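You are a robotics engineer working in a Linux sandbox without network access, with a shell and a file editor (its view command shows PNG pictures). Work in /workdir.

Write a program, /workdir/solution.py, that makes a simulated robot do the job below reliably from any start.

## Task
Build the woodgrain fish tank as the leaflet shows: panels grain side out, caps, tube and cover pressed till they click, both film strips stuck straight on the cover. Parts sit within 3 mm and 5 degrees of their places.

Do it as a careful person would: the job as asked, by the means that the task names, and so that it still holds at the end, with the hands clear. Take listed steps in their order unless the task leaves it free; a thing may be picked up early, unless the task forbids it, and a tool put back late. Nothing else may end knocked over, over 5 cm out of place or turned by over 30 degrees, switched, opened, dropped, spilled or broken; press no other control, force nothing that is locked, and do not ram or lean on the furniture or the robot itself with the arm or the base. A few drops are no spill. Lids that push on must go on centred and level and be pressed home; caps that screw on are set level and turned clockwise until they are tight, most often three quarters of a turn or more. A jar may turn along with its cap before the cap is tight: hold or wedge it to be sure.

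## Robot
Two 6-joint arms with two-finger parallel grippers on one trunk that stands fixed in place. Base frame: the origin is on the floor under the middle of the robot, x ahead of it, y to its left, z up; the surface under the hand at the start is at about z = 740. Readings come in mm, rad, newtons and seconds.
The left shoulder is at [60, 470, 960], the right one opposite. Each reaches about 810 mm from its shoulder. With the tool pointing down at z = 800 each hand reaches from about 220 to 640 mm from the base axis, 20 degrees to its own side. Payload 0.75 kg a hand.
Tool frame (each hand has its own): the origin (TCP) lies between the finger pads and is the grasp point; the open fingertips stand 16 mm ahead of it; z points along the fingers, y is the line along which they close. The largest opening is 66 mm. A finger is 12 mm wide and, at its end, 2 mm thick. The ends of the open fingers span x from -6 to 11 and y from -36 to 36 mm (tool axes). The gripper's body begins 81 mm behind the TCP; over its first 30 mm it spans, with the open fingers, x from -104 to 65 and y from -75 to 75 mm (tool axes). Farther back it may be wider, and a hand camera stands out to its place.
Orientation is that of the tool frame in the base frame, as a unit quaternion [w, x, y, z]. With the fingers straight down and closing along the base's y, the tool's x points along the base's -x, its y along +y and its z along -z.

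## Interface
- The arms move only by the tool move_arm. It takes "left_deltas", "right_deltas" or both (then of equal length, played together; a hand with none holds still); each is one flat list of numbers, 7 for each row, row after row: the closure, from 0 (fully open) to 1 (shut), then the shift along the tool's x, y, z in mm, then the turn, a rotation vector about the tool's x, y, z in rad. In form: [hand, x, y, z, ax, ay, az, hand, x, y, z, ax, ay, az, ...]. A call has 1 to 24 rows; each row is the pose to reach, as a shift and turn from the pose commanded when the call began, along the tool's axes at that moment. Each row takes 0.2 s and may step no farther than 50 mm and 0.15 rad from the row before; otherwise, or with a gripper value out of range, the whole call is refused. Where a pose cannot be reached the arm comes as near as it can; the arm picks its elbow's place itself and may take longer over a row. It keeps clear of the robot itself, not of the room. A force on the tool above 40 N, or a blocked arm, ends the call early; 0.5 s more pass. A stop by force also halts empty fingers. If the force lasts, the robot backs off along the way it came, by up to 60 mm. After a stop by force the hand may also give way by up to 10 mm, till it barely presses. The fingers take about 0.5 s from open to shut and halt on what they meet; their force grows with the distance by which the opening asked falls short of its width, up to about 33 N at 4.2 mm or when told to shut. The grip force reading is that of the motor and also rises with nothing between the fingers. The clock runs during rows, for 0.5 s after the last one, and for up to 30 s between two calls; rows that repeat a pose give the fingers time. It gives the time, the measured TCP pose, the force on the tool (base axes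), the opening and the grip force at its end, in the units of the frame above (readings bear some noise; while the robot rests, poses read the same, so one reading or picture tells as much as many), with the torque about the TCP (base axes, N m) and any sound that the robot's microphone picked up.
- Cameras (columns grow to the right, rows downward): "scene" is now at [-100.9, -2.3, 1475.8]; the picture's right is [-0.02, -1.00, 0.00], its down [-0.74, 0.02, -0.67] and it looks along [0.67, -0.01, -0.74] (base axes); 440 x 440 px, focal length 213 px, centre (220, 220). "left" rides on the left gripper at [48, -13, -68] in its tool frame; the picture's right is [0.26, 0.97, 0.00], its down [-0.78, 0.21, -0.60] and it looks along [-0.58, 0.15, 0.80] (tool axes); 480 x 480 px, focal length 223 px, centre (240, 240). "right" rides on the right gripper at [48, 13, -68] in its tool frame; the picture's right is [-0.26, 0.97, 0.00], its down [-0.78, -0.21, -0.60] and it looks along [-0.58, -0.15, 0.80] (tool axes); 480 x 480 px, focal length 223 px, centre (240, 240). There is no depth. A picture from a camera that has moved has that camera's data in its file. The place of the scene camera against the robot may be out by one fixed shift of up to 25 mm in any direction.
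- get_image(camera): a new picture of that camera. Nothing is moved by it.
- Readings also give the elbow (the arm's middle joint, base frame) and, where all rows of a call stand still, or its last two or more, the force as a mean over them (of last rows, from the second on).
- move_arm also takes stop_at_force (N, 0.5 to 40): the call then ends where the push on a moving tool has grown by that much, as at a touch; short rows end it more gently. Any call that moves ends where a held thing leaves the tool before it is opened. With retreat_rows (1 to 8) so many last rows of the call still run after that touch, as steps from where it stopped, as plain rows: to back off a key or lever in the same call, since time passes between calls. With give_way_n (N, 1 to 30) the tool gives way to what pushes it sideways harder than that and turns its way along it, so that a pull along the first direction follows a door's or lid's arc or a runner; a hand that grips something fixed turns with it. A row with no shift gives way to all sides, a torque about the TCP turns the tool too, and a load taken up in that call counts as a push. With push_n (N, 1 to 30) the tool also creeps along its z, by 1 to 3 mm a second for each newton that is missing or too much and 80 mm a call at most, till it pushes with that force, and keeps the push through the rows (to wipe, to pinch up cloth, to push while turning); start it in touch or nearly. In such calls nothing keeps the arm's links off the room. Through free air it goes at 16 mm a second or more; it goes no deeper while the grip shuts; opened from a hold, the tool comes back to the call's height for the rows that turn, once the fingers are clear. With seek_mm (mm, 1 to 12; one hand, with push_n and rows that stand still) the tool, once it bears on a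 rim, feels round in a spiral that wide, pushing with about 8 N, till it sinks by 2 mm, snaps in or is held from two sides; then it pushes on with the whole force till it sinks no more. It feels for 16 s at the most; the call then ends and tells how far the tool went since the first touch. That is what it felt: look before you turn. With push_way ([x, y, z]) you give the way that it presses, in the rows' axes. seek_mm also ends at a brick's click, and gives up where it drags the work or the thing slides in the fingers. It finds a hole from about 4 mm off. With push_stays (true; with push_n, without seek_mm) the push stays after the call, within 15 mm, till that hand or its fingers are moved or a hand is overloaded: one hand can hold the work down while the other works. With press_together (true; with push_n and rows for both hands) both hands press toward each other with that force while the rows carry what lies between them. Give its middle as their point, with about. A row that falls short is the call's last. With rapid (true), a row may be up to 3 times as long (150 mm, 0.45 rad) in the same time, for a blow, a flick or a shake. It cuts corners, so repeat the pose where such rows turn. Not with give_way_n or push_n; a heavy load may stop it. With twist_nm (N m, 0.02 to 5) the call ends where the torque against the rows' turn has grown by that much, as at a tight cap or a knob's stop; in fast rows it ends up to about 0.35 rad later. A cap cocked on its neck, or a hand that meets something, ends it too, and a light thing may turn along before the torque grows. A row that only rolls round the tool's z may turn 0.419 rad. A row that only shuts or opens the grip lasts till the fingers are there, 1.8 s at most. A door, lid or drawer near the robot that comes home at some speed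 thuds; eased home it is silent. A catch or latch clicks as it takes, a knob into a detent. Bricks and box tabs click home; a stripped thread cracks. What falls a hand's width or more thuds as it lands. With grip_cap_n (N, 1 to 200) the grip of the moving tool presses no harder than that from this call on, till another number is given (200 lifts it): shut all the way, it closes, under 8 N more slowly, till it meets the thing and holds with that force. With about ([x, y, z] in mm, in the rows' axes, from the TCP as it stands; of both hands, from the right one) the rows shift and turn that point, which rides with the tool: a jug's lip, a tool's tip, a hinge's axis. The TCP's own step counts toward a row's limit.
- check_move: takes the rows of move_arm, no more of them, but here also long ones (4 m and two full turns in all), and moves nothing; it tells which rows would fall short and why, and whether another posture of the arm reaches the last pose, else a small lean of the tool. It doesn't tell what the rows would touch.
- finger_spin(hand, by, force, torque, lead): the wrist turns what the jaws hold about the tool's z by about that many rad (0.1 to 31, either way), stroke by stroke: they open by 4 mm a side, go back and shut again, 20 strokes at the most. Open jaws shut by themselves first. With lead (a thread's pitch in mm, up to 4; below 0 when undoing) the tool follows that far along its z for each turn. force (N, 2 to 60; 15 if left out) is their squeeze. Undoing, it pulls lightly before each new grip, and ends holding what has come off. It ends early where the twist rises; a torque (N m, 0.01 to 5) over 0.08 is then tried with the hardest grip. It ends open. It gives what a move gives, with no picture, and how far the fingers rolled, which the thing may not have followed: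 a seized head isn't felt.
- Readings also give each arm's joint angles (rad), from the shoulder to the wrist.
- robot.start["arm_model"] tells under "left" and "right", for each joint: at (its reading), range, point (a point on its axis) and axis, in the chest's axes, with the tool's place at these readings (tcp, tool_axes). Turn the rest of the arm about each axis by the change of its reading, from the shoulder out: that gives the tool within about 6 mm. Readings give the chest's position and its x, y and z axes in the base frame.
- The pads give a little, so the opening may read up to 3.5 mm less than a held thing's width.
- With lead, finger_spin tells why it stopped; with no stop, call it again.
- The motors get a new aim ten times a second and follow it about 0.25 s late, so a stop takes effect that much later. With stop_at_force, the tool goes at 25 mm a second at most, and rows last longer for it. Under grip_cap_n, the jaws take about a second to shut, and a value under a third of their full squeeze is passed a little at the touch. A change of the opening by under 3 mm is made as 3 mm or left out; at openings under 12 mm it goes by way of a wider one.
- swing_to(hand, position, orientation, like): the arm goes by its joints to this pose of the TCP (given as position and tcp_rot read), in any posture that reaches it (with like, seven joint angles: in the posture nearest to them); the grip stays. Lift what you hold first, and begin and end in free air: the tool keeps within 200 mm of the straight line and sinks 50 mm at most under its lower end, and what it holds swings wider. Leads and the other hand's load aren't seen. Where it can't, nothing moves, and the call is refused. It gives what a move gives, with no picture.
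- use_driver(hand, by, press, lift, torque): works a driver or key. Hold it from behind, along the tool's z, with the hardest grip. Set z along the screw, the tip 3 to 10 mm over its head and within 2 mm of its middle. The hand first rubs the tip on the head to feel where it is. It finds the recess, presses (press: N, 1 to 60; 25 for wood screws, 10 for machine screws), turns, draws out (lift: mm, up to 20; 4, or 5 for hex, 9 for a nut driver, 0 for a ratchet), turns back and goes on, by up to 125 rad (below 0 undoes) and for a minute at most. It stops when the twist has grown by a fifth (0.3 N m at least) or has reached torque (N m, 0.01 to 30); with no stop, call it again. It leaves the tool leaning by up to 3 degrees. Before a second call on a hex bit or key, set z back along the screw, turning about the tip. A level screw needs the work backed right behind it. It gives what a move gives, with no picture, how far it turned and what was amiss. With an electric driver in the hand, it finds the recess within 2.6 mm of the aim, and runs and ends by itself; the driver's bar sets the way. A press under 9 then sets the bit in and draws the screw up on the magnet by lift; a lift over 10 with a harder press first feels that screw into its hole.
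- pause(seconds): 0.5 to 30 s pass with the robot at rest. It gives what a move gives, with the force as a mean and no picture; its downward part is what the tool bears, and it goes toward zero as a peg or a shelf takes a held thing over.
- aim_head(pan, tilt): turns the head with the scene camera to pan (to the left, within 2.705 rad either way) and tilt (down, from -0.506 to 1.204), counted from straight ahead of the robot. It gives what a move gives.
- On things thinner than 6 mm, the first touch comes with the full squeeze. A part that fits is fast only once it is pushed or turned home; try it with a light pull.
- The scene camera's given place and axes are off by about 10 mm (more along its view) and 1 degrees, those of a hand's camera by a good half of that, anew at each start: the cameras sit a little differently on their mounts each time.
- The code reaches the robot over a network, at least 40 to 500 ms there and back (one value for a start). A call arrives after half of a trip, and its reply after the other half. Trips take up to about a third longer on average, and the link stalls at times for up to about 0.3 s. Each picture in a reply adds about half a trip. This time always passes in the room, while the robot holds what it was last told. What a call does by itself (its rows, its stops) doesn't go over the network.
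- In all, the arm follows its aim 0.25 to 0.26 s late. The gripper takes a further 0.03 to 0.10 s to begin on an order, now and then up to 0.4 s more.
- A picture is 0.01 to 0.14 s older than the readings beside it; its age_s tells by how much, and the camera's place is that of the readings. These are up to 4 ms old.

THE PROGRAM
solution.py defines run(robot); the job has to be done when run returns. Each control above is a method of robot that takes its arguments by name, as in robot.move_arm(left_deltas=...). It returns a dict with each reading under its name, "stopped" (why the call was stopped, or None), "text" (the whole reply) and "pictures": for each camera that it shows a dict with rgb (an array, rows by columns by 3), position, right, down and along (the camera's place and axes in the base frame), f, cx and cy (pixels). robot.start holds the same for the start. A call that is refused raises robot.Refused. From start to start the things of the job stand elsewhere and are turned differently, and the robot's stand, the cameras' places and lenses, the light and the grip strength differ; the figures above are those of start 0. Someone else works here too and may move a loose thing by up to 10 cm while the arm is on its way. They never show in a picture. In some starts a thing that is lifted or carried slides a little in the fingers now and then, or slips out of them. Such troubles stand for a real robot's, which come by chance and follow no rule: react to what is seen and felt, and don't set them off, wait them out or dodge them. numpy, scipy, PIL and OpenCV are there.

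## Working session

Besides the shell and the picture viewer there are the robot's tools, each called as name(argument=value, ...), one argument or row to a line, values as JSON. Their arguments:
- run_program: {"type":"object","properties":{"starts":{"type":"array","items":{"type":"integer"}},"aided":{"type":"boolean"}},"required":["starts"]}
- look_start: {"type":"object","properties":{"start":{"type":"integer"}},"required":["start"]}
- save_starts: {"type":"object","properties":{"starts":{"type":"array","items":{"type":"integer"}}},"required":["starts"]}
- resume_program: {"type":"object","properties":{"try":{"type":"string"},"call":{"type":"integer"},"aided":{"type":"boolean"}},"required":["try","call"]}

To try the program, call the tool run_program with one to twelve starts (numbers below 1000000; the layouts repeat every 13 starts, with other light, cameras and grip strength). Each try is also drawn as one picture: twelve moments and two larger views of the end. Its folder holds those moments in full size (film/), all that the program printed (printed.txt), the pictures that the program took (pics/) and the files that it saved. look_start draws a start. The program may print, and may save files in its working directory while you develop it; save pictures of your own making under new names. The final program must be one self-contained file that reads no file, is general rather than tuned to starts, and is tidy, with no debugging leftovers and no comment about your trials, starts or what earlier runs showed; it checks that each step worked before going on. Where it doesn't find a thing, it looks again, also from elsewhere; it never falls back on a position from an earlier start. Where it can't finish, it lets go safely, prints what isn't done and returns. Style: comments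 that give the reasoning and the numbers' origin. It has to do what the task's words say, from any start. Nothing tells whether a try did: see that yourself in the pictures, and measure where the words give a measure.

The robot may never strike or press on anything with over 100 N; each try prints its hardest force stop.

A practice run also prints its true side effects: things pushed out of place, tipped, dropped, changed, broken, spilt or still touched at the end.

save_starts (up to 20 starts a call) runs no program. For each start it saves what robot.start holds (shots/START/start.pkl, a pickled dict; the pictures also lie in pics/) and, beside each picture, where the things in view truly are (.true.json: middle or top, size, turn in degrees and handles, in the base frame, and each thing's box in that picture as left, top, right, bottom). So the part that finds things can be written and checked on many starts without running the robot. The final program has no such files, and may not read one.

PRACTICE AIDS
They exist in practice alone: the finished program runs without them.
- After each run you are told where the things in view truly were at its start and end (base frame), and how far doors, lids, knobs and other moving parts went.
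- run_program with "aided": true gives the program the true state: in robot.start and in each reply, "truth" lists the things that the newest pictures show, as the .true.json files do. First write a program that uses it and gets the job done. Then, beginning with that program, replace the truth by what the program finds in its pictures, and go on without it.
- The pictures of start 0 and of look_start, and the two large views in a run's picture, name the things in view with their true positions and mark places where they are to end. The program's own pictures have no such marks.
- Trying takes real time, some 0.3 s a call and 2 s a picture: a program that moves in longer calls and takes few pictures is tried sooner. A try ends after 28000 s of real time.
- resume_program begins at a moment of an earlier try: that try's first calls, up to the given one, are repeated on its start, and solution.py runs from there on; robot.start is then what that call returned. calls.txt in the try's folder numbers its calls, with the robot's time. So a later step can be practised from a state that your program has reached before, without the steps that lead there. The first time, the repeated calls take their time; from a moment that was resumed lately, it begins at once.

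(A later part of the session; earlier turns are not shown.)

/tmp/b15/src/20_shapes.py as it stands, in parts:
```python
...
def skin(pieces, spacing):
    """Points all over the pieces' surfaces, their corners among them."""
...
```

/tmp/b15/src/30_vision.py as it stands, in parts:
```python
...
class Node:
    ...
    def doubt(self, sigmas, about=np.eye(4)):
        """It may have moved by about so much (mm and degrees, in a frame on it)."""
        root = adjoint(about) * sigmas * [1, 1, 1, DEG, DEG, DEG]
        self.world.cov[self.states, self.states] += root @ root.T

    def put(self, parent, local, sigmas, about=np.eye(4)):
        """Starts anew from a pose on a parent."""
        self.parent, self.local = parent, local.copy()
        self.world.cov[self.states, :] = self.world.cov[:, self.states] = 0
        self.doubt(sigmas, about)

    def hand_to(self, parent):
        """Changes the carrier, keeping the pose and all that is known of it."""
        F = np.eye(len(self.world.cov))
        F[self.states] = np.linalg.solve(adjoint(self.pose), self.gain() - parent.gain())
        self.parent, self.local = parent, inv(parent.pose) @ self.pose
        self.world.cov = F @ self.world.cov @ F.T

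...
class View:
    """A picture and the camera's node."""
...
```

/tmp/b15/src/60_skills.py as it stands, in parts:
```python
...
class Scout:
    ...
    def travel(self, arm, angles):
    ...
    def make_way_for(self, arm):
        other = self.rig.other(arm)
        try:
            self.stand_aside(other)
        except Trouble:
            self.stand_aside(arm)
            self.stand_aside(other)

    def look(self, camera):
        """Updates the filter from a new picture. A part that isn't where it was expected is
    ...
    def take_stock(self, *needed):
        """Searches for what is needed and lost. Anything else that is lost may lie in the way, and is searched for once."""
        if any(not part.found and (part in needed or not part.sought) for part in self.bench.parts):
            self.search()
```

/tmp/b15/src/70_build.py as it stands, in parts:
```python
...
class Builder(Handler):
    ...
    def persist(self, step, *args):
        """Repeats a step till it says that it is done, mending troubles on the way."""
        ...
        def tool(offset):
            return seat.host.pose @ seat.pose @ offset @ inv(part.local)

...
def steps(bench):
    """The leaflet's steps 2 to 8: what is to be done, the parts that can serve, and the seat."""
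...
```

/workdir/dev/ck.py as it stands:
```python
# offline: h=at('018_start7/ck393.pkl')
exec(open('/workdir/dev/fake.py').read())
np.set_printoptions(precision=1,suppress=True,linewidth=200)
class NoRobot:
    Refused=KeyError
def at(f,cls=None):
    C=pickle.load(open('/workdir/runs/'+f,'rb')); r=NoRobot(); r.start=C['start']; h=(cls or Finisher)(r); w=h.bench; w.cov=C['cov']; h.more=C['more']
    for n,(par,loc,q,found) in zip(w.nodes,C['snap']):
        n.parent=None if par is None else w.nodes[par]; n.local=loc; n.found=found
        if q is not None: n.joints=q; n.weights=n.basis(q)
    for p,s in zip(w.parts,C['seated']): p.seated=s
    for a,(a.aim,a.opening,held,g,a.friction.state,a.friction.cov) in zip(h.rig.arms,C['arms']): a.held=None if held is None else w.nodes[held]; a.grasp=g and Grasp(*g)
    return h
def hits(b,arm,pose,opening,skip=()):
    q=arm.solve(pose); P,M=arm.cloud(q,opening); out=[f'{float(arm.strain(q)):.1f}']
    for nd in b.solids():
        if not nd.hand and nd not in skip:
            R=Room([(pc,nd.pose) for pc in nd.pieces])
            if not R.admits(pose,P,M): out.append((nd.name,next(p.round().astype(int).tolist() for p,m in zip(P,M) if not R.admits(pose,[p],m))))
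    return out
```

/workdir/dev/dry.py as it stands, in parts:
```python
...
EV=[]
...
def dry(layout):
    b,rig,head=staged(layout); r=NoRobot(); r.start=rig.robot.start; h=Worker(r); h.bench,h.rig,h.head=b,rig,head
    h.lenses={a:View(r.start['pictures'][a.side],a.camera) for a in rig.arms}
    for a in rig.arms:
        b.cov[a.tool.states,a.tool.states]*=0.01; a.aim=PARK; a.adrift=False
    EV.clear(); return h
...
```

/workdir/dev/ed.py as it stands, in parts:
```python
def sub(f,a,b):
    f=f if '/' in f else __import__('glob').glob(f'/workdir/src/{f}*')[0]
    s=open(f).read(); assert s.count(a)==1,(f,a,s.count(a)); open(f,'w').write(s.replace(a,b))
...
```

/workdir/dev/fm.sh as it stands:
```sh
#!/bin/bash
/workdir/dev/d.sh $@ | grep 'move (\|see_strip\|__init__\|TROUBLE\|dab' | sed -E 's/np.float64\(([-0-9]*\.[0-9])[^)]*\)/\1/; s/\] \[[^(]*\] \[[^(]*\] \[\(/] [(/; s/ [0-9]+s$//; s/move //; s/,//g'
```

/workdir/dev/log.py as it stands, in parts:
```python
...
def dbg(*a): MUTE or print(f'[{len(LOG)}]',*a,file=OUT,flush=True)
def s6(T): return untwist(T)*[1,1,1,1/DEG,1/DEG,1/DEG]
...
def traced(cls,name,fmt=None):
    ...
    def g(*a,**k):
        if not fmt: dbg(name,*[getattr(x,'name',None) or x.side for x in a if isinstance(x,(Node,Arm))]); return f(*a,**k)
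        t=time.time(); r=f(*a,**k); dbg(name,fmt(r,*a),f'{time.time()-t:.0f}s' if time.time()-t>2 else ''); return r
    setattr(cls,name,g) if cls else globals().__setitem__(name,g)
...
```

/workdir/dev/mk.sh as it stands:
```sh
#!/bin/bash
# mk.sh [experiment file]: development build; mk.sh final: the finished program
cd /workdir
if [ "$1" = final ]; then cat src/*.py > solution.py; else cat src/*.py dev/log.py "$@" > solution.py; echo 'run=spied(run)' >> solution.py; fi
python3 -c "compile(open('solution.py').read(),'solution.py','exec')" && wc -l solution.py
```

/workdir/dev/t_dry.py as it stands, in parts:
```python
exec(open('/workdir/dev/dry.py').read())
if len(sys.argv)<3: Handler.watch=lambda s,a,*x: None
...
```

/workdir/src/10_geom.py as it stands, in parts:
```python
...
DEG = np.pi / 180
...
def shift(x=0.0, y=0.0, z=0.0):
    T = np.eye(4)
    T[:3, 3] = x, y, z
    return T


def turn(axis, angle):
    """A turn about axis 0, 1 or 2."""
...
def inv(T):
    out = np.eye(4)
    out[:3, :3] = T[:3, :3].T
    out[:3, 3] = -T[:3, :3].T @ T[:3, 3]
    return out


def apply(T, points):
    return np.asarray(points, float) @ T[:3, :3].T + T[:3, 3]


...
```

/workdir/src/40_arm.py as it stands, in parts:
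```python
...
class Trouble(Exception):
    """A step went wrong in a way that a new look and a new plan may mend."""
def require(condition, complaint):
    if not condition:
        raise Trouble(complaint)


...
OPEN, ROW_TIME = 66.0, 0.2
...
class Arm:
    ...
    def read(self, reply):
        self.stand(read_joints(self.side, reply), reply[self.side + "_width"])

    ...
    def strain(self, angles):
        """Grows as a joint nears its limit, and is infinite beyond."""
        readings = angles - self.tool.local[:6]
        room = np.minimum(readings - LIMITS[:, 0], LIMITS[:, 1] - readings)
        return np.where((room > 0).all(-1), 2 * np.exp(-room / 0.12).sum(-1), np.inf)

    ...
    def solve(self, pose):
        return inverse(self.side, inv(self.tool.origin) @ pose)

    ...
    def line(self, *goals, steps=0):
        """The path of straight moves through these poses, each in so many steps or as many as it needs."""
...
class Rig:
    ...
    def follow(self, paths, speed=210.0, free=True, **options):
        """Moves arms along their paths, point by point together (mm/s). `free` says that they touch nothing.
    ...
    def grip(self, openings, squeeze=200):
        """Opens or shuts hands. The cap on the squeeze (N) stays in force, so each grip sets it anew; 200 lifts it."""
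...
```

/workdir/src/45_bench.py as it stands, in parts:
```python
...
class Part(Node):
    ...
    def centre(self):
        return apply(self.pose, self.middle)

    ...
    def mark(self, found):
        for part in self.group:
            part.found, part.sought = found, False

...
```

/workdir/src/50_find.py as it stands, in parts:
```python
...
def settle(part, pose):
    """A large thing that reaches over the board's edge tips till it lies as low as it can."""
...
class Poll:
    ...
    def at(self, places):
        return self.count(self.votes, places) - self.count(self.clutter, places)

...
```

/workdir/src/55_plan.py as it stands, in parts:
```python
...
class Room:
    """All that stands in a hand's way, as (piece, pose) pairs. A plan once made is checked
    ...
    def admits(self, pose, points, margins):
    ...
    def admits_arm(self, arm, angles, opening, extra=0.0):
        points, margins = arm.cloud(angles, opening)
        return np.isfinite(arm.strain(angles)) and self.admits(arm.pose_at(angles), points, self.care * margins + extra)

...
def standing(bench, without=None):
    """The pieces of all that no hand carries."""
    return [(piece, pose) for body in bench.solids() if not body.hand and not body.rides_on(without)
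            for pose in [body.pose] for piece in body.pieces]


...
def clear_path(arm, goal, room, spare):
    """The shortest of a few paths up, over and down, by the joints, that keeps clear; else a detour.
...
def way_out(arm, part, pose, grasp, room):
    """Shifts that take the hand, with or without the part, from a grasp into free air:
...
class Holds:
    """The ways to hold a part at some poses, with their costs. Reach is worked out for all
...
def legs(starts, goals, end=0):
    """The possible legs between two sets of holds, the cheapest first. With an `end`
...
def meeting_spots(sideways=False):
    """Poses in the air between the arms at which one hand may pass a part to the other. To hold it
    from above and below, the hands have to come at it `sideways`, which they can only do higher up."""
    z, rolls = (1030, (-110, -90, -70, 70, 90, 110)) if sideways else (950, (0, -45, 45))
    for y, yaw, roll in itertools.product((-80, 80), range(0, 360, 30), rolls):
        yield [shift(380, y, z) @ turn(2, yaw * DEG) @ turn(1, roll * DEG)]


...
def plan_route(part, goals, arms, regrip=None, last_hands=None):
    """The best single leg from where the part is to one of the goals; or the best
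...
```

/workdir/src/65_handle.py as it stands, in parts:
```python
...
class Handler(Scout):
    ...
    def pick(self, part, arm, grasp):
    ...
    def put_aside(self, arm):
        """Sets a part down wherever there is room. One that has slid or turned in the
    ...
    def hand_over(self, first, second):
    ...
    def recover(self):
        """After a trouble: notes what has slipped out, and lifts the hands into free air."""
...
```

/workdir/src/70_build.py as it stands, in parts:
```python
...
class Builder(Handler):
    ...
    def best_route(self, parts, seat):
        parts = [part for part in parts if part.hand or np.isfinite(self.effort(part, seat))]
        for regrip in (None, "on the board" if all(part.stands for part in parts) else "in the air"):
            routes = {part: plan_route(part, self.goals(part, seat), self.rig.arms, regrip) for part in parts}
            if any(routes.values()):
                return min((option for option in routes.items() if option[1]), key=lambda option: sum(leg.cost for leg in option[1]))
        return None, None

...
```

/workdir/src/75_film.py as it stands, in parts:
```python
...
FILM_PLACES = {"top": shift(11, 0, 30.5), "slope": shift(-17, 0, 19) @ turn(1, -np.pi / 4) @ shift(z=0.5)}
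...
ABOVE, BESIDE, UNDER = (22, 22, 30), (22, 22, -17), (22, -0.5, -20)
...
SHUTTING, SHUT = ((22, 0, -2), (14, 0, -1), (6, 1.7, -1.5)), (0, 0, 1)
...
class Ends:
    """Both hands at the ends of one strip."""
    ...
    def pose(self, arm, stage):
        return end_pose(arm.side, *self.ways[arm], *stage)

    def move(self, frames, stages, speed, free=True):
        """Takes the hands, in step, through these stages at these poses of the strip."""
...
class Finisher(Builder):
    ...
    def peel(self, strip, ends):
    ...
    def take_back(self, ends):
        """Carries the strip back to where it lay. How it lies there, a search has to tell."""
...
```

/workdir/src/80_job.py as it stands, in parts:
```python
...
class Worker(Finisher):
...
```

```bash
cd /workdir; cat > dev/cap.py <<'EOF'
# the cover rolled over at random places: does the planner (ideal motion) get it home?
import sys
exec(open('/workdir/dev/dry.py').read())
g=np.random.default_rng(int(sys.argv[1]))
CK=['050_start204/ck395.pkl','050_start205/ck415.pkl','050_start206/ck434.pkl']
for k in range(int(sys.argv[2])):
    h=at(CK[k%3],Worker); b=h.bench; c=b.cover
    h.lenses={a:View(h.robot.start['pictures'][a.side],a.camera) for a in h.rig.arms}
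    room=Room(standing(b,c))
    while True:
        roll=g.choice([180,180,90,-135]); R=turn(2,g.uniform(0,6.28))@turn(1,roll*DEG)
        P=shift(g.uniform(-100,130),g.uniform(-330,330),-apply(R,c.skin)[:,2].min())@R
        if room.admits(b.board.pose@P@shift(),c.skin[apply(P,c.skin)[:,2]>5],3): break
    c.put(b.board,settle(c,P),np.ones(6)*.5); EV.clear(); t=time.time()
    name,parts,seat=list(steps(b))[-1]
    try: h.persist(h.advance,parts,seat); res='ok'
    except Trouble as e: res='FAIL'
    print(res,roll,P[:2,3].round(),round(np.degrees(np.arctan2(-P[0,1],P[1,1]))),f'{time.time()-t:.0f}s',' '.join(EV)[:200],flush=True)
EOF
(timeout 500 python3 dev/cap.py 1 9 > /tmp/c1.txt 2>&1 &) ; timeout 500 python3 dev/cap.py 2 9 > /tmp/c2.txt 2>&1; sleep 5; cat /tmp/c1.txt /tmp/c2.txt
```

```text
Traceback (most recent call last):
  File "/workdir/dev/cap.py", line 16, in <module>
    try: h.persist(h.advance,parts,seat); res='ok'
         ~~~~~~~~~^^^^^^^^^^^^^^^^^^^^^^
  File "<string>", line 193, in persist
  File "<string>", line 179, in advance
  File "<string>", line 22, in w
  File "<string>", line 63, in pick
  File "<string>", line 36, in approach
  File "<string>", line 61, in make_way_for
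  File "<string>", line 53, in stand_aside
  File "<string>", line 177, in swing
AttributeError: 'NoRobot' object has no attribute 'swing_to'
Traceback (most recent call last):
  File "/workdir/dev/cap.py", line 16, in <module>
    try: h.persist(h.advance,parts,seat); res='ok'
         ~~~~~~~~~^^^^^^^^^^^^^^^^^^^^^^
  File "<string>", line 193, in persist
  File "<string>", line 179, in advance
  File "<string>", line 22, in w
  File "<string>", line 63, in pick
  File "<string>", line 36, in approach
  File "<string>", line 61, in make_way_for
  File "<string>", line 53, in stand_aside
  File "<string>", line 177, in swing
AttributeError: 'NoRobot' object has no attribute 'swing_to'
```

```bash
cd /workdir; sed -i 's/^    room=Room(standing(b,c))/    for a in h.rig.arms: a.adrift=False; a.stand(a.tool.joints,a.opening)\n    room=Room(standing(b,c))/' dev/cap.py
(timeout 500 python3 dev/cap.py 1 9 > /tmp/c1.txt 2>&1 &) ; timeout 500 python3 dev/cap.py 2 9 > /tmp/c2.txt 2>&1; sleep 5; cat /tmp/c1.txt /tmp/c2.txt
```

```text
ok 180 [-40. 165.] 73 17s covL >ho Pl30
ok 180 [126. 305.] 175 17s covL >ho Pl30
ok 90 [  19. -254.] -11 15s covR >ho Pl30
FAIL 90 [  73. -232.] -176 16s !no hand can take it there !a part isn't in sight !a part isn't in sight !a part isn't in sight !a part isn't in sight !a part isn't in sight !a part isn't in sight !a part isn't in sight
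FAIL 90 [  81. -204.] -114 14s !no hand can take it there !a part isn't in sight !a part isn't in sight !a part isn't in sight !a part isn't in sight !a part isn't in sight !a part isn't in sight !a part isn't in sight
FAIL 90 [ 85. 306.] -130 94s !no hand can take it there !no hand can take it there !no hand can take it there !no hand can take it there !no hand can take it there !no hand can take it there !no hand can take it there
ok -135 [  77. -190.] 88 20s slide covR >ho Pl30
ok 180 [ 45. 205.] -48 17s covL >ho Pl30
ok -135 [  61. -245.] -85 20s covR >ho Pl30
ok -135 [  87. -269.] 107 12s covR >ho Pl30
FAIL -135 [123. 121.] -132 63s !no hand can take it there !no hand can take it there !no hand can take it there !no hand can take it there !no hand can take it there !no hand can take it there !no hand can take it there
FAIL 180 [ 36. 239.] -174 50s !no hand can take it there !no hand can take it there !no hand can take it there !no hand can take it there !no hand can take it there !no hand can take it there !no hand can take it there
ok -135 [ -50. -264.] -172 17s covR >ho Pl30
ok -135 [  -6. -201.] -84 17s covR >ho Pl30
ok 180 [  92. -264.] 7 16s covR >ho Pl30
ok 90 [  28. -302.] -112 73s slide slide !no hand can take it there slide covR >ho Pl30
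ok 180 [113. 188.] 107 16s covL >ho Pl30
ok 180 [  20. -326.] 132 19s covR >ho Pl30
```

```bash
cd /workdir; cat > dev/cap2.py <<'EOF'
import sys
exec(open('/workdir/dev/dry.py').read())
CK=['050_start204/ck395.pkl','050_start205/ck415.pkl','050_start206/ck434.pkl']
for k,roll,x,y,yaw in ((0,90,73,-232,-176),(1,90,81,-204,-114),(2,90,85,306,-130),(1,-135,123,121,-132),(2,180,36,239,-174),(0,-135,77,-190,88),(0,90,28,-302,-112)):
    h=at(CK[k],Worker); b=h.bench; c=b.cover
    R=turn(2,yaw*DEG)@turn(1,roll*DEG); P=shift(x,y,-apply(R,c.skin)[:,2].min())@R
    c.put(b.board,settle(c,P),np.ones(6)*.5)
    room=Room(standing(b,c)); print(roll,x,y,yaw,'base',c.centre.round(),'plinth',b.plinth.centre.round())
    for a in h.rig.arms:
        for g in c.grasps:
            if g.inside:
                T=c.pose@g.pose; s=max(a.strain(a.solve(T)),a.strain(a.solve(shift(z=45)@T)))
                if np.isfinite(s): print('  ',a.side,g.pose[:3,3].round(),g.pose[:3,2].round(2),'x',g.pose[:3,0].round(1),f'{s:.1f}',bool(way_out(a,c,c.pose,g,room)),[x if isinstance(x,str) else x[0] for x in hits(b,a,T,g.opening+2,[c])][1:])
EOF
python3 dev/cap2.py | cut -c1-120 | awk '/base/{print;n=0;next} /True/{t++; if(n++<6)print; next} {f++; if(f%5==0)print}' | head -90
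```

```text
90 73 -232 -176 base [ 500. -190.  780.] plinth [481.  30. 779.]
90 81 -204 -114 base [ 518. -168.  778.] plinth [470.  34. 779.]
90 85 306 -130 base [518. 343. 779.] plinth [474.  45. 779.]
   left [  4. -94.   3.] [0.6 0.  0.8] x [ 0.8  0.  -0.6] 0.4 True []
   left [  6. -94.   3.] [0.7 0.  0.7] x [ 0.7  0.  -0.7] 0.2 True []
   left [ 12. -94.  -4.] [0.7 0.  0.7] x [-0.7  0.   0.7] 0.2 True []
   left [ 11. -94.  -1.] [0.5 0.  0.9] x [-0.9  0.   0.5] 0.6 False ['board', 'table']
-135 123 121 -132 base [574. 179. 765.] plinth [470.  34. 779.]
   left [ -7. -94.  -1.] [-0.5  0.   0.9] x [0.9 0.  0.5] 0.1 False ['tank', 'hood']
   left [ -1. -94.   4.] [0.1 0.  1. ] x [ 1.   0.  -0.1] 0.2 False ['board', 'block', 'plinth', 'short panel', 'long pa
   left [ 12. -94.  -4.] [0.7 0.  0.7] x [-0.7  0.   0.7] 1.9 False ['board', 'table', 'block', 'plinth', 'short panel',
   left [  8. -94.   3.] [0.1 0.  1. ] x [-1.   0.   0.1] 0.1 False ['short panel', 'tank', 'hood']
   left [  1. -94.   4.] [-0.5  0.   0.9] x [-0.9  0.  -0.5] 0.1 True []
   left [ -0. -94.   3.] [-0.6  0.   0.8] x [-0.8  0.  -0.6] 0.1 True []
   left [ -2. -94.   3.] [-0.7  0.   0.7] x [-0.7  0.  -0.7] 0.1 True []
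180 36 239 -174 base [478. 287. 766.] plinth [474.  45. 779.]
   left [ -8. -94.  -4.] [-0.7  0.   0.7] x [0.7 0.  0.7] 2.4 True []
   left [ -8. -94.  -2.] [-0.6  0.   0.8] x [0.8 0.  0.6] 2.2 True []
   left [ -7. -94.  -1.] [-0.5  0.   0.9] x [0.9 0.  0.5] 2.0 True []
   left [ -6. -94.   0.] [-0.4  0.   0.9] x [0.9 0.  0.4] 1.8 True []
   left [ -5. -94.   2.] [-0.3  0.   1. ] x [1.  0.  0.3] 1.5 True []
   left [ -4. -94.   3.] [-0.1  0.   1. ] x [1.  0.  0.1] 1.2 True []
   left [-7. 94. -1.] [-0.5  0.   0.9] x [0.9 0.  0.5] 1.4 False ['cap', 'tank', 'hood']
   left [-1. 94.  4.] [0.1 0.  1. ] x [ 1.   0.  -0.1] 0.1 False ['tank', 'hood', 'tube']
   left [ 6. 94.  3.] [0.7 0.  0.7] x [ 0.7  0.  -0.7] 0.2 False ['short panel', 'tank', 'hood', 'film strip']
   left [ 9. 94.  2.] [0.3 0.  1. ] x [-1.   0.   0.3] 0.1 False ['tank', 'hood']
   left [ 2. 94.  4.] [-0.4  0.   0.9] x [-0.9  0.  -0.4] 0.6 False ['cap', 'tank', 'hood']
-135 77 -190 88 base [ 519. -157.  765.] plinth [481.  30. 779.]
   right [-6. 94.  0.] [-0.4  0.   0.9] x [0.9 0.  0.4] 0.3 False ['tank', 'hood']
   right [ 2. 94.  4.] [-0.4  0.   0.9] x [-0.9  0.  -0.4] 0.3 False ['cap', 'tank', 'hood']
90 28 -302 -112 base [ 464. -272.  778.] plinth [481.  30. 779.]
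   right [  4. -94.   3.] [0.6 0.  0.8] x [ 0.8  0.  -0.6] 1.4 False ['tank', 'hood']
```

```bash
cd /workdir; cat > dev/cap2.py <<'EOF'
import sys
exec(open('/workdir/dev/dry.py').read())
CK=['050_start204/ck395.pkl','050_start205/ck415.pkl','050_start206/ck434.pkl']
for k,roll,x,y,yaw in ((2,90,85,306,-130),(1,-135,123,121,-132),(2,180,36,239,-174),(0,180,36,239,-174),(0,180,113,188,107)):
    h=at(CK[k],Worker); b=h.bench; c=b.cover
    R=turn(2,yaw*DEG)@turn(1,roll*DEG); P=shift(x,y,-apply(R,c.skin)[:,2].min())@R
    c.put(b.board,settle(c,P),np.ones(6)*.5)
    room=Room(standing(b,c)); print(roll,x,y,yaw,'base',c.centre.round(),'plinth',b.plinth.centre.round())
    name,parts,seat=list(steps(b))[-1]
    for a in h.rig.arms:
        H=Holds(c,[(a,g) for g in c.grasps],h.goals(c,seat),room); print('  seat',a.side,np.isfinite(H.costs).sum(),len(list(itertools.islice(legs(H,H),50))))
    for nm,goals in (('seat',h.goals(c,seat)),('air',sum(meeting_spots(),[]))):
        t=time.time(); r=plan_route(c,goals,h.rig.arms,'in the air',[(a,g) for a in h.rig.arms for g in c.grasps if not g.inside])
        print('  ',nm,f'{time.time()-t:.0f}s',[(l.arm.side,round(l.cost,1),l.grasp.pose[:3,3].round(),l.grasp.pose[:3,2].round(2),l.goal[:3,3].round(),l.goal[:3,2].round(1),(l.goal@l.grasp.pose)[:3,2].round(2)) for l in r or []])
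EOF
python3 dev/cap2.py | sed 's/array//g;s/np.float64//g' | cut -c1-330
```

```text
90 85 306 -130 base [518. 343. 779.] plinth [474.  45. 779.]
  seat left 63 50
  seat right 26 26
   seat 4s []
   air 7s [('left', (2.6), ([ 12., -94.,  -4.]), ([0.7, 0. , 0.7]), ([ 380.,   80., 1030.]), ([-0., -1.,  0.]), ([-0. , -0.7, -0.7])), ('right', (0.0), ([ 0.,  5., 15.]), ([ 0.,  0., -1.]), ([380., -80., 950.]), ([-0.7,  0. ,  0.7]), ([ 0.7,  0. , -0.7]))]
-135 123 121 -132 base [574. 179. 765.] plinth [470.  34. 779.]
  seat left 56 50
  seat right 30 30
   seat 3s []
   air 7s [('left', (2.3), ([ -0., -94.,   3.]), ([-0.6,  0. ,  0.8]), ([ 380.,   80., 1030.]), ([-0., -1.,  0.]), ([-0. , -0.8, -0.6])), ('right', (0.0), ([ 0., -5., 15.]), ([ 0.,  0., -1.]), ([380., -80., 950.]), ([-0.7,  0. ,  0.7]), ([ 0.7, -0. , -0.7]))]
180 36 239 -174 base [478. 287. 766.] plinth [474.  45. 779.]
  seat left 63 50
  seat right 26 26
   seat 4s []
   air 11s [('left', (2.0), ([  5., -94.,   4.]), ([-0.1,  0. ,  1. ]), ([ 380.,   80., 1030.]), ([-0., -1.,  0.]), ([-0. , -1. , -0.1])), ('right', (0.0), ([ 0., -5., 15.]), ([ 0.,  0., -1.]), ([380., -80., 950.]), ([-0.7,  0. ,  0.7]), ([ 0.7, -0. , -0.7]))]
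180 36 239 -174 base [479. 282. 765.] plinth [481.  30. 779.]
  seat left 53 50
  seat right 24 24
   seat 3s []
   air 11s [('left', (2.0), ([  5., -94.,   4.]), ([-0.1,  0. ,  1. ]), ([ 380.,   80., 1030.]), ([-0., -1.,  0.]), ([-0. , -1. , -0.1])), ('right', (0.0), ([ 0., -5., 15.]), ([ 0.,  0., -1.]), ([380., -80., 950.]), ([-0.7,  0. ,  0.7]), ([ 0.7, -0. , -0.7]))]
180 113 188 107 base [556. 231. 765.] plinth [481.  30. 779.]
  seat left 53 50
  seat right 24 24
   seat 7s [('left', (2.1), ([-1., 94.,  4.]), ([0.1, 0. , 1. ]), ([ 380.,  -80., 1030.]), ([-0.5, -0.9,  0. ]), ([-0.5, -0.9,  0.1])), ('right', (1.6), ([  0., -39.,  11.]), ([ 0. ,  0.7, -0.7]), ([510.,  33., 882.]), ([ 0., -0.,  1.]), ([-0.1,  0.7, -0.7]))]
   air 14s [('left', (2.1), ([-1., 94.,  4.]), ([0.1, 0. , 1. ]), ([ 380.,   80., 1030.]), ([-0., -1.,  0.]), ([-0. , -1. , -0.1])), ('right', (0.0), ([ 0.,  5., 15.]), ([ 0.,  0., -1.]), ([380., -80., 950.]), ([-0.7,  0. ,  0.7]), ([ 0.7,  0. , -0.7]))]
```

```bash
cd /workdir; cat > /tmp/e2.py <<'EOF'
exec(open('/workdir/dev/ed.py').read())
s=open('/workdir/src/55_plan.py').read().rstrip('\n')+'''


def plan_righting(cover, arms):
    """The two legs by which a capsized cover gets into a hand that holds it from its top."""
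    hands = [(arm, grasp) for arm in arms for grasp in cover.grasps if not grasp.inside]
    return plan_route(cover, sum(meeting_spots(), []), arms, "in the air", hands)


'''
open('/workdir/src/55_plan.py','w').write(s)
sub('70','''            routes = {part: plan_route(part, self.goals(part, seat), self.rig.arms, regrip) for part in parts}
''','''            routes = {part: plan_righting(part, self.rig.arms) if regrip and part.capsized
                      else plan_route(part, self.goals(part, seat), self.rig.arms, regrip) for part in parts}
''')
EOF
python3 /tmp/e2.py; tail -c 300 src/55_plan.py | cat -A | tail -5; head -3 src/60_skills.py; tail -c 200 src/50_find.py | cat -A | tail -4
cat > exp/mend.py <<'EOF'
# mechanics only: even starts drop the cover rolled over and right it; odd starts peel strips and put them back
import os
START=int(os.getcwd().split('start')[-1].split('_')[0].split('/')[0]); G=np.random.default_rng(START)
def tru(h,key): return [([round(v,1) for v in t['centre']],t.get('tilt'),t.get('turn')) for t in h.rig.robot.truth or [] if key in t['name']]
def spill(h):
    b,c=h.bench,h.bench.cover
    h.take_stock(c); require(c.found,'lost')
    if not c.hand:
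        if c.capsized: return True
        leg,=plan_route(c,[c.pose],h.rig.arms); h.pick(c,leg.arm,leg.grasp); h.spot=leg.start@shift(z=15)
    arm=next(a for a in h.rig.arms if a.held); room=h.room(arm); h.make_way_for(arm)
    for z in range(50,260,10):
        for _ in range(300):
            P=shift(*h.spot[:3,3]+[G.uniform(-15,15),G.uniform(-15,15),z])@turn(2,G.uniform(0,6.28))@turn(1,G.choice([-1,1])*G.uniform(105,140)*DEG)@shift(z=-15)
            q=arm.solve(P@inv(c.local))
            if arm.strain(q)<2 and room.admits_arm(arm,q,OPEN,10) and room.admits(P,c.skin,10) and clear_path(arm,q,room,10):
                h.travel(arm,q); h.rig.grip({arm:OPEN}); h.robot.pause(seconds=1); dbg('SPILT',z)
                arm.held=None; c.hand_to(b.board); c.mark(False); h.recover(); return False
    raise Trouble('no spill')
def right(h):
    b,c=h.bench,h.bench.cover
    h.take_stock(c); require(c.found,'lost'); dbg('COVER',c.centre,c.pose[:3,2].round(2),tru(h,'cover'))
    if not c.capsized:
        if c.hand: h.put_aside(next(a for a in h.rig.arms if a.held)); h.take_stock(c)
        return True
    route=plan_righting(c,h.rig.arms)
    if not route and c.hand: h.put_aside(next(a for a in h.rig.arms if a.held)); return False
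    require(route,'no route')
    h.hand_over(*route) if c.hand else h.pick(c,route[0].arm,route[0].grasp)
def unpinch(h,ends,arms):
    for stage in (*SHUTTING[::-1],UNDER,BESIDE,ABOVE):
        if stage is SHUTTING[-1]: h.rig.grip({a:6 for a in arms})
        ends.move([ends.route[0]],[stage],25,free=False)
    ends.holding=set()
def film(h,k):
    b=h.bench; h.take_stock(*b.strips); strip=b.strips[k%2]; require(strip.found,'lost')
    for a in h.rig.arms: h.make_way_for(a)
    c=b.cover; loc=c.local; c.local=inv(c.parent.pose)@b.board.pose@shift(62,0,133); c.found=False
    try: ends=h.ends=Ends(h.rig,strip,FILM_PLACES['top'])
    finally: c.local=loc; c.found=True
    dbg('BEFORE',k,s6(inv(b.block.pose)@strip.pose),tru(h,'strip'))
    try: h.peel(strip,ends); dbg('PEELED',[a.width for a in h.rig.arms])
    except Trouble: dbg('PEELFAIL',[a.width for a in h.rig.arms]); [h.look(a.camera) for a in h.rig.arms]
    mode=k%4
    if mode>1:
        a=h.rig.arms[k//4%2]; h.rig.grip({a:6}); h.rig.follow({a:a.line(a.tool.pose@inv(ends.pose(a,(0,0,0)))@ends.pose(a,(0,16,11)))},20,free=False); h.rig.grip({a:0.0}); dbg('LETGO',a.side)
        h.look(a.camera); dbg('DANGLE',tru(h,'strip'))
    h.take_back(ends); h.look(h.rig.left.camera); dbg('BACK',tru(h,'strip'))
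    unpinch(h,ends,h.rig.arms); h.look(h.rig.left.camera); dbg('UNPINCHED',tru(h,'strip'))
    h.ends=None; strip.found=True; strip.doubt([3,6,0,0,0,3]); [h.look(a.camera) for a in h.rig.arms]
    return True
def run(robot):
    h=Worker(robot); h.persist(h.get_bearings)
    if START%2==0:
        for k in range(5): dbg('===== round',k); h.persist(spill,h); h.persist(right,h)
    else:
        h.persist(h.prepare)
        for k in range(12): dbg('===== round',k); h.persist(film,h,k)
EOF
dev/mk.sh exp/mend.py; grep -o '"[a-z_]*":' shots/0/pics/000_scene.true.json | sort -u | tr '\n' ' '
```

```text
    """The two legs by which a capsized cover gets into a hand that holds it from its top."""$
    hands = [(arm, grasp) for arm in arms for grasp in cover.grasps if not grasp.inside]$
    return plan_route(cover, sum(meeting_spots(), []), arms, "in the air", hands)$
$
$
# ----------------------------------------------------------------------------
# Looking and getting about
# ----------------------------------------------------------------------------
    if results:$
        bench.restore(max(results, key=lambda result: result[0])[2])$
        for sight, body in itertools.product(sights, part.group):$
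            sight.add(body)$
2883 solution.py
"box": "centre": "foot_top_z": "name": "size": "things": "tilt": "time_s": "yaw": 
```

```bash
cd /workdir; sed -i "s/t.get('turn')/t.get('yaw')/" exp/mend.py; dev/mk.sh exp/mend.py
```

```text
2883 solution.py
```

run_program(
  starts=[204,205,206,207,208,209],
  aided=true,
)

```text
start 204: the program ran to its end; ended at 889 s after 241 calls; force stops 1, the hardest at 59 N; side effects: aq cover on the floor; picture: runs/052_start204/film.png
truly, at the start (base frame, mm): fish tank plinth middle [483.0, 58.0, 777.0], turned 87.0 degrees; long woodgrain panel middle [395.0, 324.0, 777.0], turned -90.0 degrees; long woodgrain panel middle [433.0, 324.0, 777.0], turned -90.0 degrees; short woodgrain panel middle [319.0, 324.0, 777.0], turned -90.0 degrees; short woodgrain panel middle [357.0, 324.0, 777.0], turned -90.0 degrees; small clear tank middle [538.0, 313.0, 809.0], turned -90.0 degrees; small tank hood middle [538.0, -257.0, 764.0], turned -90.0 degrees; small woodgrain film strip middle [309.0, 44.0, 772.0], turned -90.0 degrees; small woodgrain film strip middle [364.0, 44.0, 772.0], turned -90.0 degrees; corner cap middle [287.0, -153.0, 758.0], turned 79.0 degrees; corner cap middle [385.0, -129.0, 758.0], turned 89.0 degrees; corner cap middle [566.0, -88.0, 758.0], turned 179.0 degrees; corner cap middle [439.0, -131.0, 758.0], turned 167.0 degrees; lamp tube middle [333.0, -256.0, 768.0], turned -90.0 degrees; light cover middle [415.0, -256.0, 764.0], turned -90.0 degrees; wooden tube rest middle [333.0, -256.0, 761.0], turned -90.0 degrees
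truly, at the end (base frame, mm): fish tank plinth middle [483.0, 58.0, 777.0], turned 87.0 degrees; long woodgrain panel middle [395.0, 324.0, 777.0], turned -90.0 degrees; long woodgrain panel middle [433.0, 324.0, 777.0], turned -90.0 degrees; short woodgrain panel middle [319.0, 324.0, 777.0], turned -90.0 degrees; short woodgrain panel middle [357.0, 324.0, 777.0], turned -90.0 degrees; small clear tank middle [538.0, 313.0, 809.0], turned -90.0 degrees; small tank hood middle [538.0, -257.0, 764.0], turned -90.0 degrees; small woodgrain film strip middle [309.0, 44.0, 772.0], turned -90.0 degrees; small woodgrain film strip middle [364.0, 44.0, 772.0], turned -90.0 degrees; corner cap middle [287.0, -153.0, 758.0], turned 79.0 degrees; corner cap middle [385.0, -129.0, 758.0], turned 89.0 degrees; corner cap middle [439.0, -131.0, 758.0], turned 167.0 degrees; lamp tube middle [333.0, -236.0, 768.0], turned -91.0 degrees; wooden panel stand middle [378.0, 324.0, 758.0], turned -90.0 degrees; wooden tube rest middle [332.0, -257.0, 761.0], turned -91.0 degrees; folded teal t-shirt middle [479.0, -719.0, 769.0], turned -89.0 degrees
^^^^^^^^^^^^^^^^^^^^^^
  File "solution.py", line 764, in require
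    raise Trouble(complaint)
<run_path>.Trouble: lost

calls 241 pics 101 real 1224 in calls 479 MB 400

start 205: the program ran to its end; ended at 190 s after 85 calls; force stops 0; side effects: none; picture: runs/052_start205/film.png
truly, at the start (base frame, mm): fish tank plinth middle [500.0, 50.0, 777.0], turned -90.0 degrees; long woodgrain panel middle [394.0, 330.0, 777.0], turned -90.0 degrees; long woodgrain panel middle [432.0, 330.0, 777.0], turned -90.0 degrees; short woodgrain panel middle [318.0, 330.0, 777.0], turned -90.0 degrees; short woodgrain panel middle [356.0, 330.0, 777.0], turned -90.0 degrees; small clear tank middle [537.0, 320.0, 809.0], turned -90.0 degrees; small tank hood middle [590.0, -252.0, 764.0], turned -5.0 degrees; small woodgrain film strip middle [310.0, 50.0, 772.0], turned -90.0 degrees; small woodgrain film strip middle [365.0, 50.0, 772.0], turned -90.0 degrees; corner cap middle [286.0, -157.0, 758.0], turned 114.0 degrees; corner cap middle [426.0, -113.0, 758.0], turned -43.0 degrees; corner cap middle [525.0, -123.0, 758.0], turned 102.0 degrees; corner cap middle [471.0, -126.0, 758.0], turned 11.0 degrees; lamp tube middle [335.0, -250.0, 768.0], turned -90.0 degrees; light cover middle [417.0, -250.0, 764.0], turned -90.0 degrees; waxed film block middle [337.0, 50.0, 761.0], turned -90.0 degrees
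truly, at the end (base frame, mm): fish tank plinth middle [483.0, 43.0, 777.0], turned -87.0 degrees; long woodgrain panel middle [394.0, 330.0, 777.0], turned -90.0 degrees; long woodgrain panel middle [432.0, 330.0, 777.0], turned -90.0 degrees; short woodgrain panel middle [318.0, 330.0, 777.0], turned -90.0 degrees; short woodgrain panel middle [356.0, 330.0, 777.0], turned -90.0 degrees; small clear tank middle [537.0, 320.0, 809.0], turned -90.0 degrees; small tank hood middle [590.0, -252.0, 764.0], turned -5.0 degrees; small woodgrain film strip middle [310.0, 60.0, 772.0], turned -90.0 degrees; small woodgrain film strip middle [365.0, 51.0, 772.0], turned -90.0 degrees; corner cap middle [286.0, -157.0, 758.0], turned 114.0 degrees; corner cap middle [426.0, -113.0, 758.0], turned -43.0 degrees; corner cap middle [525.0, -123.0, 758.0], turned 102.0 degrees; corner cap middle [471.0, -126.0, 758.0], turned 11.0 degrees; lamp tube middle [335.0, -250.0, 768.0], turned -90.0 degrees; light cover middle [417.0, -250.0, 764.0], turned -90.0 degrees; wooden panel stand middle [377.0, 330.0, 758.0], turned -90.0 degrees
n.py", line 764, in require
    raise Trouble(complaint)
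<run_path>.Trouble: no room for a hand at the film strip's end

calls 85 pics 23 real 235 in calls 141 MB 277

start 206: the program ran to its end; ended at 163 s after 55 calls; force stops 0; side effects: none; picture: runs/052_start206/film.png
truly, at the start (base frame, mm): fish tank plinth middle [500.0, 50.0, 777.0], turned -90.0 degrees; long woodgrain panel middle [394.0, 330.0, 777.0], turned -90.0 degrees; long woodgrain panel middle [432.0, 330.0, 777.0], turned -90.0 degrees; short woodgrain panel middle [318.0, 330.0, 777.0], turned -90.0 degrees; short woodgrain panel middle [356.0, 330.0, 777.0], turned -90.0 degrees; small clear tank middle [537.0, 320.0, 809.0], turned -90.0 degrees; small tank hood middle [641.0, -266.0, 763.0], turned 5.0 degrees; small woodgrain film strip middle [310.0, 50.0, 772.0], turned -90.0 degrees; small woodgrain film strip middle [365.0, 50.0, 772.0], turned -90.0 degrees; corner cap middle [356.0, -74.0, 758.0], turned -114.0 degrees; corner cap middle [513.0, -93.0, 758.0], turned -157.0 degrees; corner cap middle [422.0, -114.0, 758.0], turned -76.0 degrees; corner cap middle [596.0, -125.0, 758.0], turned 163.0 degrees; lamp tube middle [335.0, -250.0, 768.0], turned -90.0 degrees; light cover middle [451.0, -264.0, 764.0], turned 101.0 degrees; waxed film block middle [338.0, 50.0, 761.0], turned -90.0 degrees
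truly, at the end (base frame, mm): fish tank plinth middle [500.0, 50.0, 777.0], turned -90.0 degrees; long woodgrain panel middle [394.0, 330.0, 777.0], turned -90.0 degrees; long woodgrain panel middle [432.0, 330.0, 777.0], turned -90.0 degrees; short woodgrain panel middle [318.0, 330.0, 777.0], turned -90.0 degrees; short woodgrain panel middle [356.0, 330.0, 777.0], turned -90.0 degrees; small clear tank middle [537.0, 320.0, 809.0], turned -90.0 degrees; small tank hood middle [641.0, -266.0, 763.0], turned 5.0 degrees; small woodgrain film strip middle [310.0, 50.0, 772.0], turned -90.0 degrees; small woodgrain film strip middle [365.0, 50.0, 772.0], turned -90.0 degrees; corner cap middle [513.0, -93.0, 758.0], turned -157.0 degrees; corner cap middle [422.0, -114.0, 758.0], turned -76.0 degrees; corner cap middle [596.0, -125.0, 758.0], turned 163.0 degrees; lamp tube middle [335.0, -249.0, 768.0], turned -90.0 degrees; light cover middle [345.0, -341.0, 776.0], turned 2.0 degrees; wooden panel stand middle [377.0, 330.0, 758.0], turned -90.0 degrees; wooden tube rest middle [335.0, -249.0, 761.0], turned -90.0 degrees
^^^^^^^^^^^^^^^^^^
  File "solution.py", line 764, in require
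    raise Trouble(complaint)
<run_path>.Trouble: no route

calls 55 pics 21 real 282 in calls 98 MB 314

start 207: the program ran to its end; ended at 196 s after 80 calls; force stops 0; side effects: none; picture: runs/052_start207/film.png
truly, at the start (base frame, mm): fish tank plinth middle [550.0, 0.0, 777.0], turned -90.0 degrees; long woodgrain panel middle [444.0, 280.0, 777.0], turned -90.0 degrees; long woodgrain panel middle [482.0, 280.0, 777.0], turned -90.0 degrees; short woodgrain panel middle [368.0, 280.0, 777.0], turned -90.0 degrees; short woodgrain panel middle [406.0, 280.0, 777.0], turned -90.0 degrees; small clear tank middle [587.0, 270.0, 809.0], turned -90.0 degrees; small tank hood middle [669.0, -363.0, 764.0], turned -58.0 degrees; small woodgrain film strip middle [360.0, 0.0, 772.0], turned -90.0 degrees; small woodgrain film strip middle [415.0, 0.0, 772.0], turned -90.0 degrees; corner cap middle [329.0, -261.0, 758.0], turned 141.0 degrees; corner cap middle [397.0, -194.0, 758.0], turned -180.0 degrees; corner cap middle [393.0, -143.0, 758.0], turned -158.0 degrees; corner cap middle [631.0, -152.0, 758.0], turned -153.0 degrees; lamp tube middle [385.0, -300.0, 768.0], turned -90.0 degrees; light cover middle [467.0, -300.0, 764.0], turned -90.0 degrees; wooden tube rest middle [385.0, -300.0, 761.0], turned -90.0 degrees
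truly, at the end (base frame, mm): fish tank plinth middle [525.0, -36.0, 777.0], turned -94.0 degrees; long woodgrain panel middle [444.0, 280.0, 777.0], turned -90.0 degrees; long woodgrain panel middle [482.0, 280.0, 777.0], turned -90.0 degrees; short woodgrain panel middle [368.0, 280.0, 777.0], turned -90.0 degrees; short woodgrain panel middle [406.0, 280.0, 777.0], turned -90.0 degrees; small clear tank middle [587.0, 270.0, 809.0], turned -90.0 degrees; small tank hood middle [669.0, -363.0, 764.0], turned -58.0 degrees; small woodgrain film strip middle [359.0, -4.0, 773.0], turned -91.0 degrees; small woodgrain film strip middle [415.0, -1.0, 772.0], turned -90.0 degrees; corner cap middle [329.0, -261.0, 758.0], turned 141.0 degrees; corner cap middle [397.0, -194.0, 758.0], turned -180.0 degrees; corner cap middle [393.0, -143.0, 758.0], turned -158.0 degrees; corner cap middle [631.0, -152.0, 758.0], turned -153.0 degrees; lamp tube middle [385.0, -300.0, 768.0], turned -90.0 degrees; light cover middle [467.0, -300.0, 764.0], turned -90.0 degrees; wooden tube rest middle [385.0, -300.0, 761.0], turned -90.0 degrees
n.py", line 764, in require
    raise Trouble(complaint)
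<run_path>.Trouble: no room for a hand at the film strip's end

calls 80 pics 23 real 290 in calls 145 MB 276

start 208: the program ran to its end; ended at 148 s after 55 calls; force stops 0; side effects: none; picture: runs/052_start208/film.png
truly, at the start (base frame, mm): fish tank plinth middle [509.0, 30.0, 777.0], turned -90.0 degrees; long woodgrain panel middle [394.0, 280.0, 777.0], turned -90.0 degrees; long woodgrain panel middle [432.0, 280.0, 777.0], turned -90.0 degrees; short woodgrain panel middle [318.0, 280.0, 777.0], turned -90.0 degrees; short woodgrain panel middle [356.0, 280.0, 777.0], turned -90.0 degrees; small clear tank middle [537.0, 270.0, 809.0], turned -90.0 degrees; small tank hood middle [530.0, -344.0, 764.0], turned 92.0 degrees; small woodgrain film strip middle [310.0, 0.0, 772.0], turned -90.0 degrees; small woodgrain film strip middle [365.0, 0.0, 772.0], turned -90.0 degrees; corner cap middle [318.0, 111.0, 758.0], turned -24.0 degrees; corner cap middle [344.0, -188.0, 758.0], turned -176.0 degrees; corner cap middle [697.0, -268.0, 749.0], turned 96.0 degrees; corner cap middle [374.0, -146.0, 758.0], turned 137.0 degrees; lamp tube middle [335.0, -300.0, 768.0], turned -90.0 degrees; light cover middle [401.0, -342.0, 764.0], turned 88.0 degrees; wooden panel stand middle [377.0, 280.0, 758.0], turned -90.0 degrees
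truly, at the end (base frame, mm): fish tank plinth middle [509.0, 30.0, 777.0], turned -90.0 degrees; long woodgrain panel middle [394.0, 280.0, 777.0], turned -90.0 degrees; long woodgrain panel middle [432.0, 280.0, 777.0], turned -90.0 degrees; short woodgrain panel middle [318.0, 280.0, 777.0], turned -90.0 degrees; short woodgrain panel middle [356.0, 280.0, 777.0], turned -90.0 degrees; small clear tank middle [537.0, 270.0, 809.0], turned -90.0 degrees; small tank hood middle [530.0, -344.0, 764.0], turned 92.0 degrees; small woodgrain film strip middle [310.0, 0.0, 772.0], turned -90.0 degrees; small woodgrain film strip middle [365.0, 0.0, 772.0], turned -90.0 degrees; corner cap middle [318.0, 111.0, 758.0], turned -24.0 degrees; corner cap middle [344.0, -188.0, 758.0], turned -176.0 degrees; corner cap middle [697.0, -268.0, 749.0], turned 96.0 degrees; corner cap middle [374.0, -146.0, 758.0], turned 137.0 degrees; lamp tube middle [335.0, -300.0, 768.0], turned -90.0 degrees; light cover middle [417.0, -321.0, 782.0], turned 169.0 degrees; wooden tube rest middle [335.0, -300.0, 761.0], turned -90.0 degrees
^^^^^^^^^^^^^^^^^^
  File "solution.py", line 764, in require
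    raise Trouble(complaint)
<run_path>.Trouble: no route

calls 55 pics 20 real 285 in calls 93 MB 314

start 209: the program ran to its end; ended at 149 s after 56 calls; force stops 0; side effects: none; picture: runs/052_start209/film.png
truly, at the start (base frame, mm): fish tank plinth middle [548.0, 47.0, 777.0], turned -89.0 degrees; long woodgrain panel middle [440.0, 326.0, 777.0], turned -89.0 degrees; long woodgrain panel middle [478.0, 326.0, 777.0], turned -89.0 degrees; short woodgrain panel middle [364.0, 325.0, 777.0], turned -89.0 degrees; short woodgrain panel middle [402.0, 326.0, 777.0], turned -89.0 degrees; small clear tank middle [582.0, 317.0, 809.0], turned -89.0 degrees; small tank hood middle [630.0, -256.0, 764.0], turned -10.0 degrees; small woodgrain film strip middle [358.0, 45.0, 772.0], turned -89.0 degrees; small woodgrain film strip middle [413.0, 46.0, 772.0], turned -89.0 degrees; corner cap middle [366.0, -59.0, 758.0], turned -95.0 degrees; corner cap middle [419.0, -128.0, 758.0], turned 9.0 degrees; corner cap middle [455.0, -133.0, 758.0], turned -104.0 degrees; corner cap middle [580.0, -110.0, 758.0], turned 71.0 degrees; lamp tube middle [386.0, -255.0, 768.0], turned -89.0 degrees; light cover middle [467.0, -334.0, 764.0], turned -88.0 degrees; wooden tube rest middle [386.0, -255.0, 761.0], turned -89.0 degrees
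truly, at the end (base frame, mm): fish tank plinth middle [515.0, 24.0, 777.0], turned -85.0 degrees; long woodgrain panel middle [440.0, 326.0, 777.0], turned -89.0 degrees; long woodgrain panel middle [478.0, 326.0, 777.0], turned -89.0 degrees; short woodgrain panel middle [364.0, 325.0, 777.0], turned -89.0 degrees; short woodgrain panel middle [402.0, 326.0, 777.0], turned -89.0 degrees; small clear tank middle [582.0, 317.0, 809.0], turned -89.0 degrees; small tank hood middle [630.0, -256.0, 764.0], turned -10.0 degrees; small woodgrain film strip middle [358.0, 45.0, 772.0], turned -89.0 degrees; small woodgrain film strip middle [413.0, 46.0, 772.0], turned -89.0 degrees; corner cap middle [366.0, -59.0, 758.0], turned -95.0 degrees; corner cap middle [419.0, -128.0, 758.0], turned 9.0 degrees; corner cap middle [455.0, -133.0, 758.0], turned -104.0 degrees; corner cap middle [580.0, -110.0, 758.0], turned 71.0 degrees; lamp tube middle [386.0, -255.0, 768.0], turned -89.0 degrees; light cover middle [467.0, -334.0, 764.0], turned -88.0 degrees; wooden panel stand middle [422.0, 326.0, 758.0], turned -89.0 degrees
n.py", line 764, in require
    raise Trouble(complaint)
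<run_path>.Trouble: no room for a hand at the film strip's end

calls 56 pics 17 real 222 in calls 91 MB 275
```

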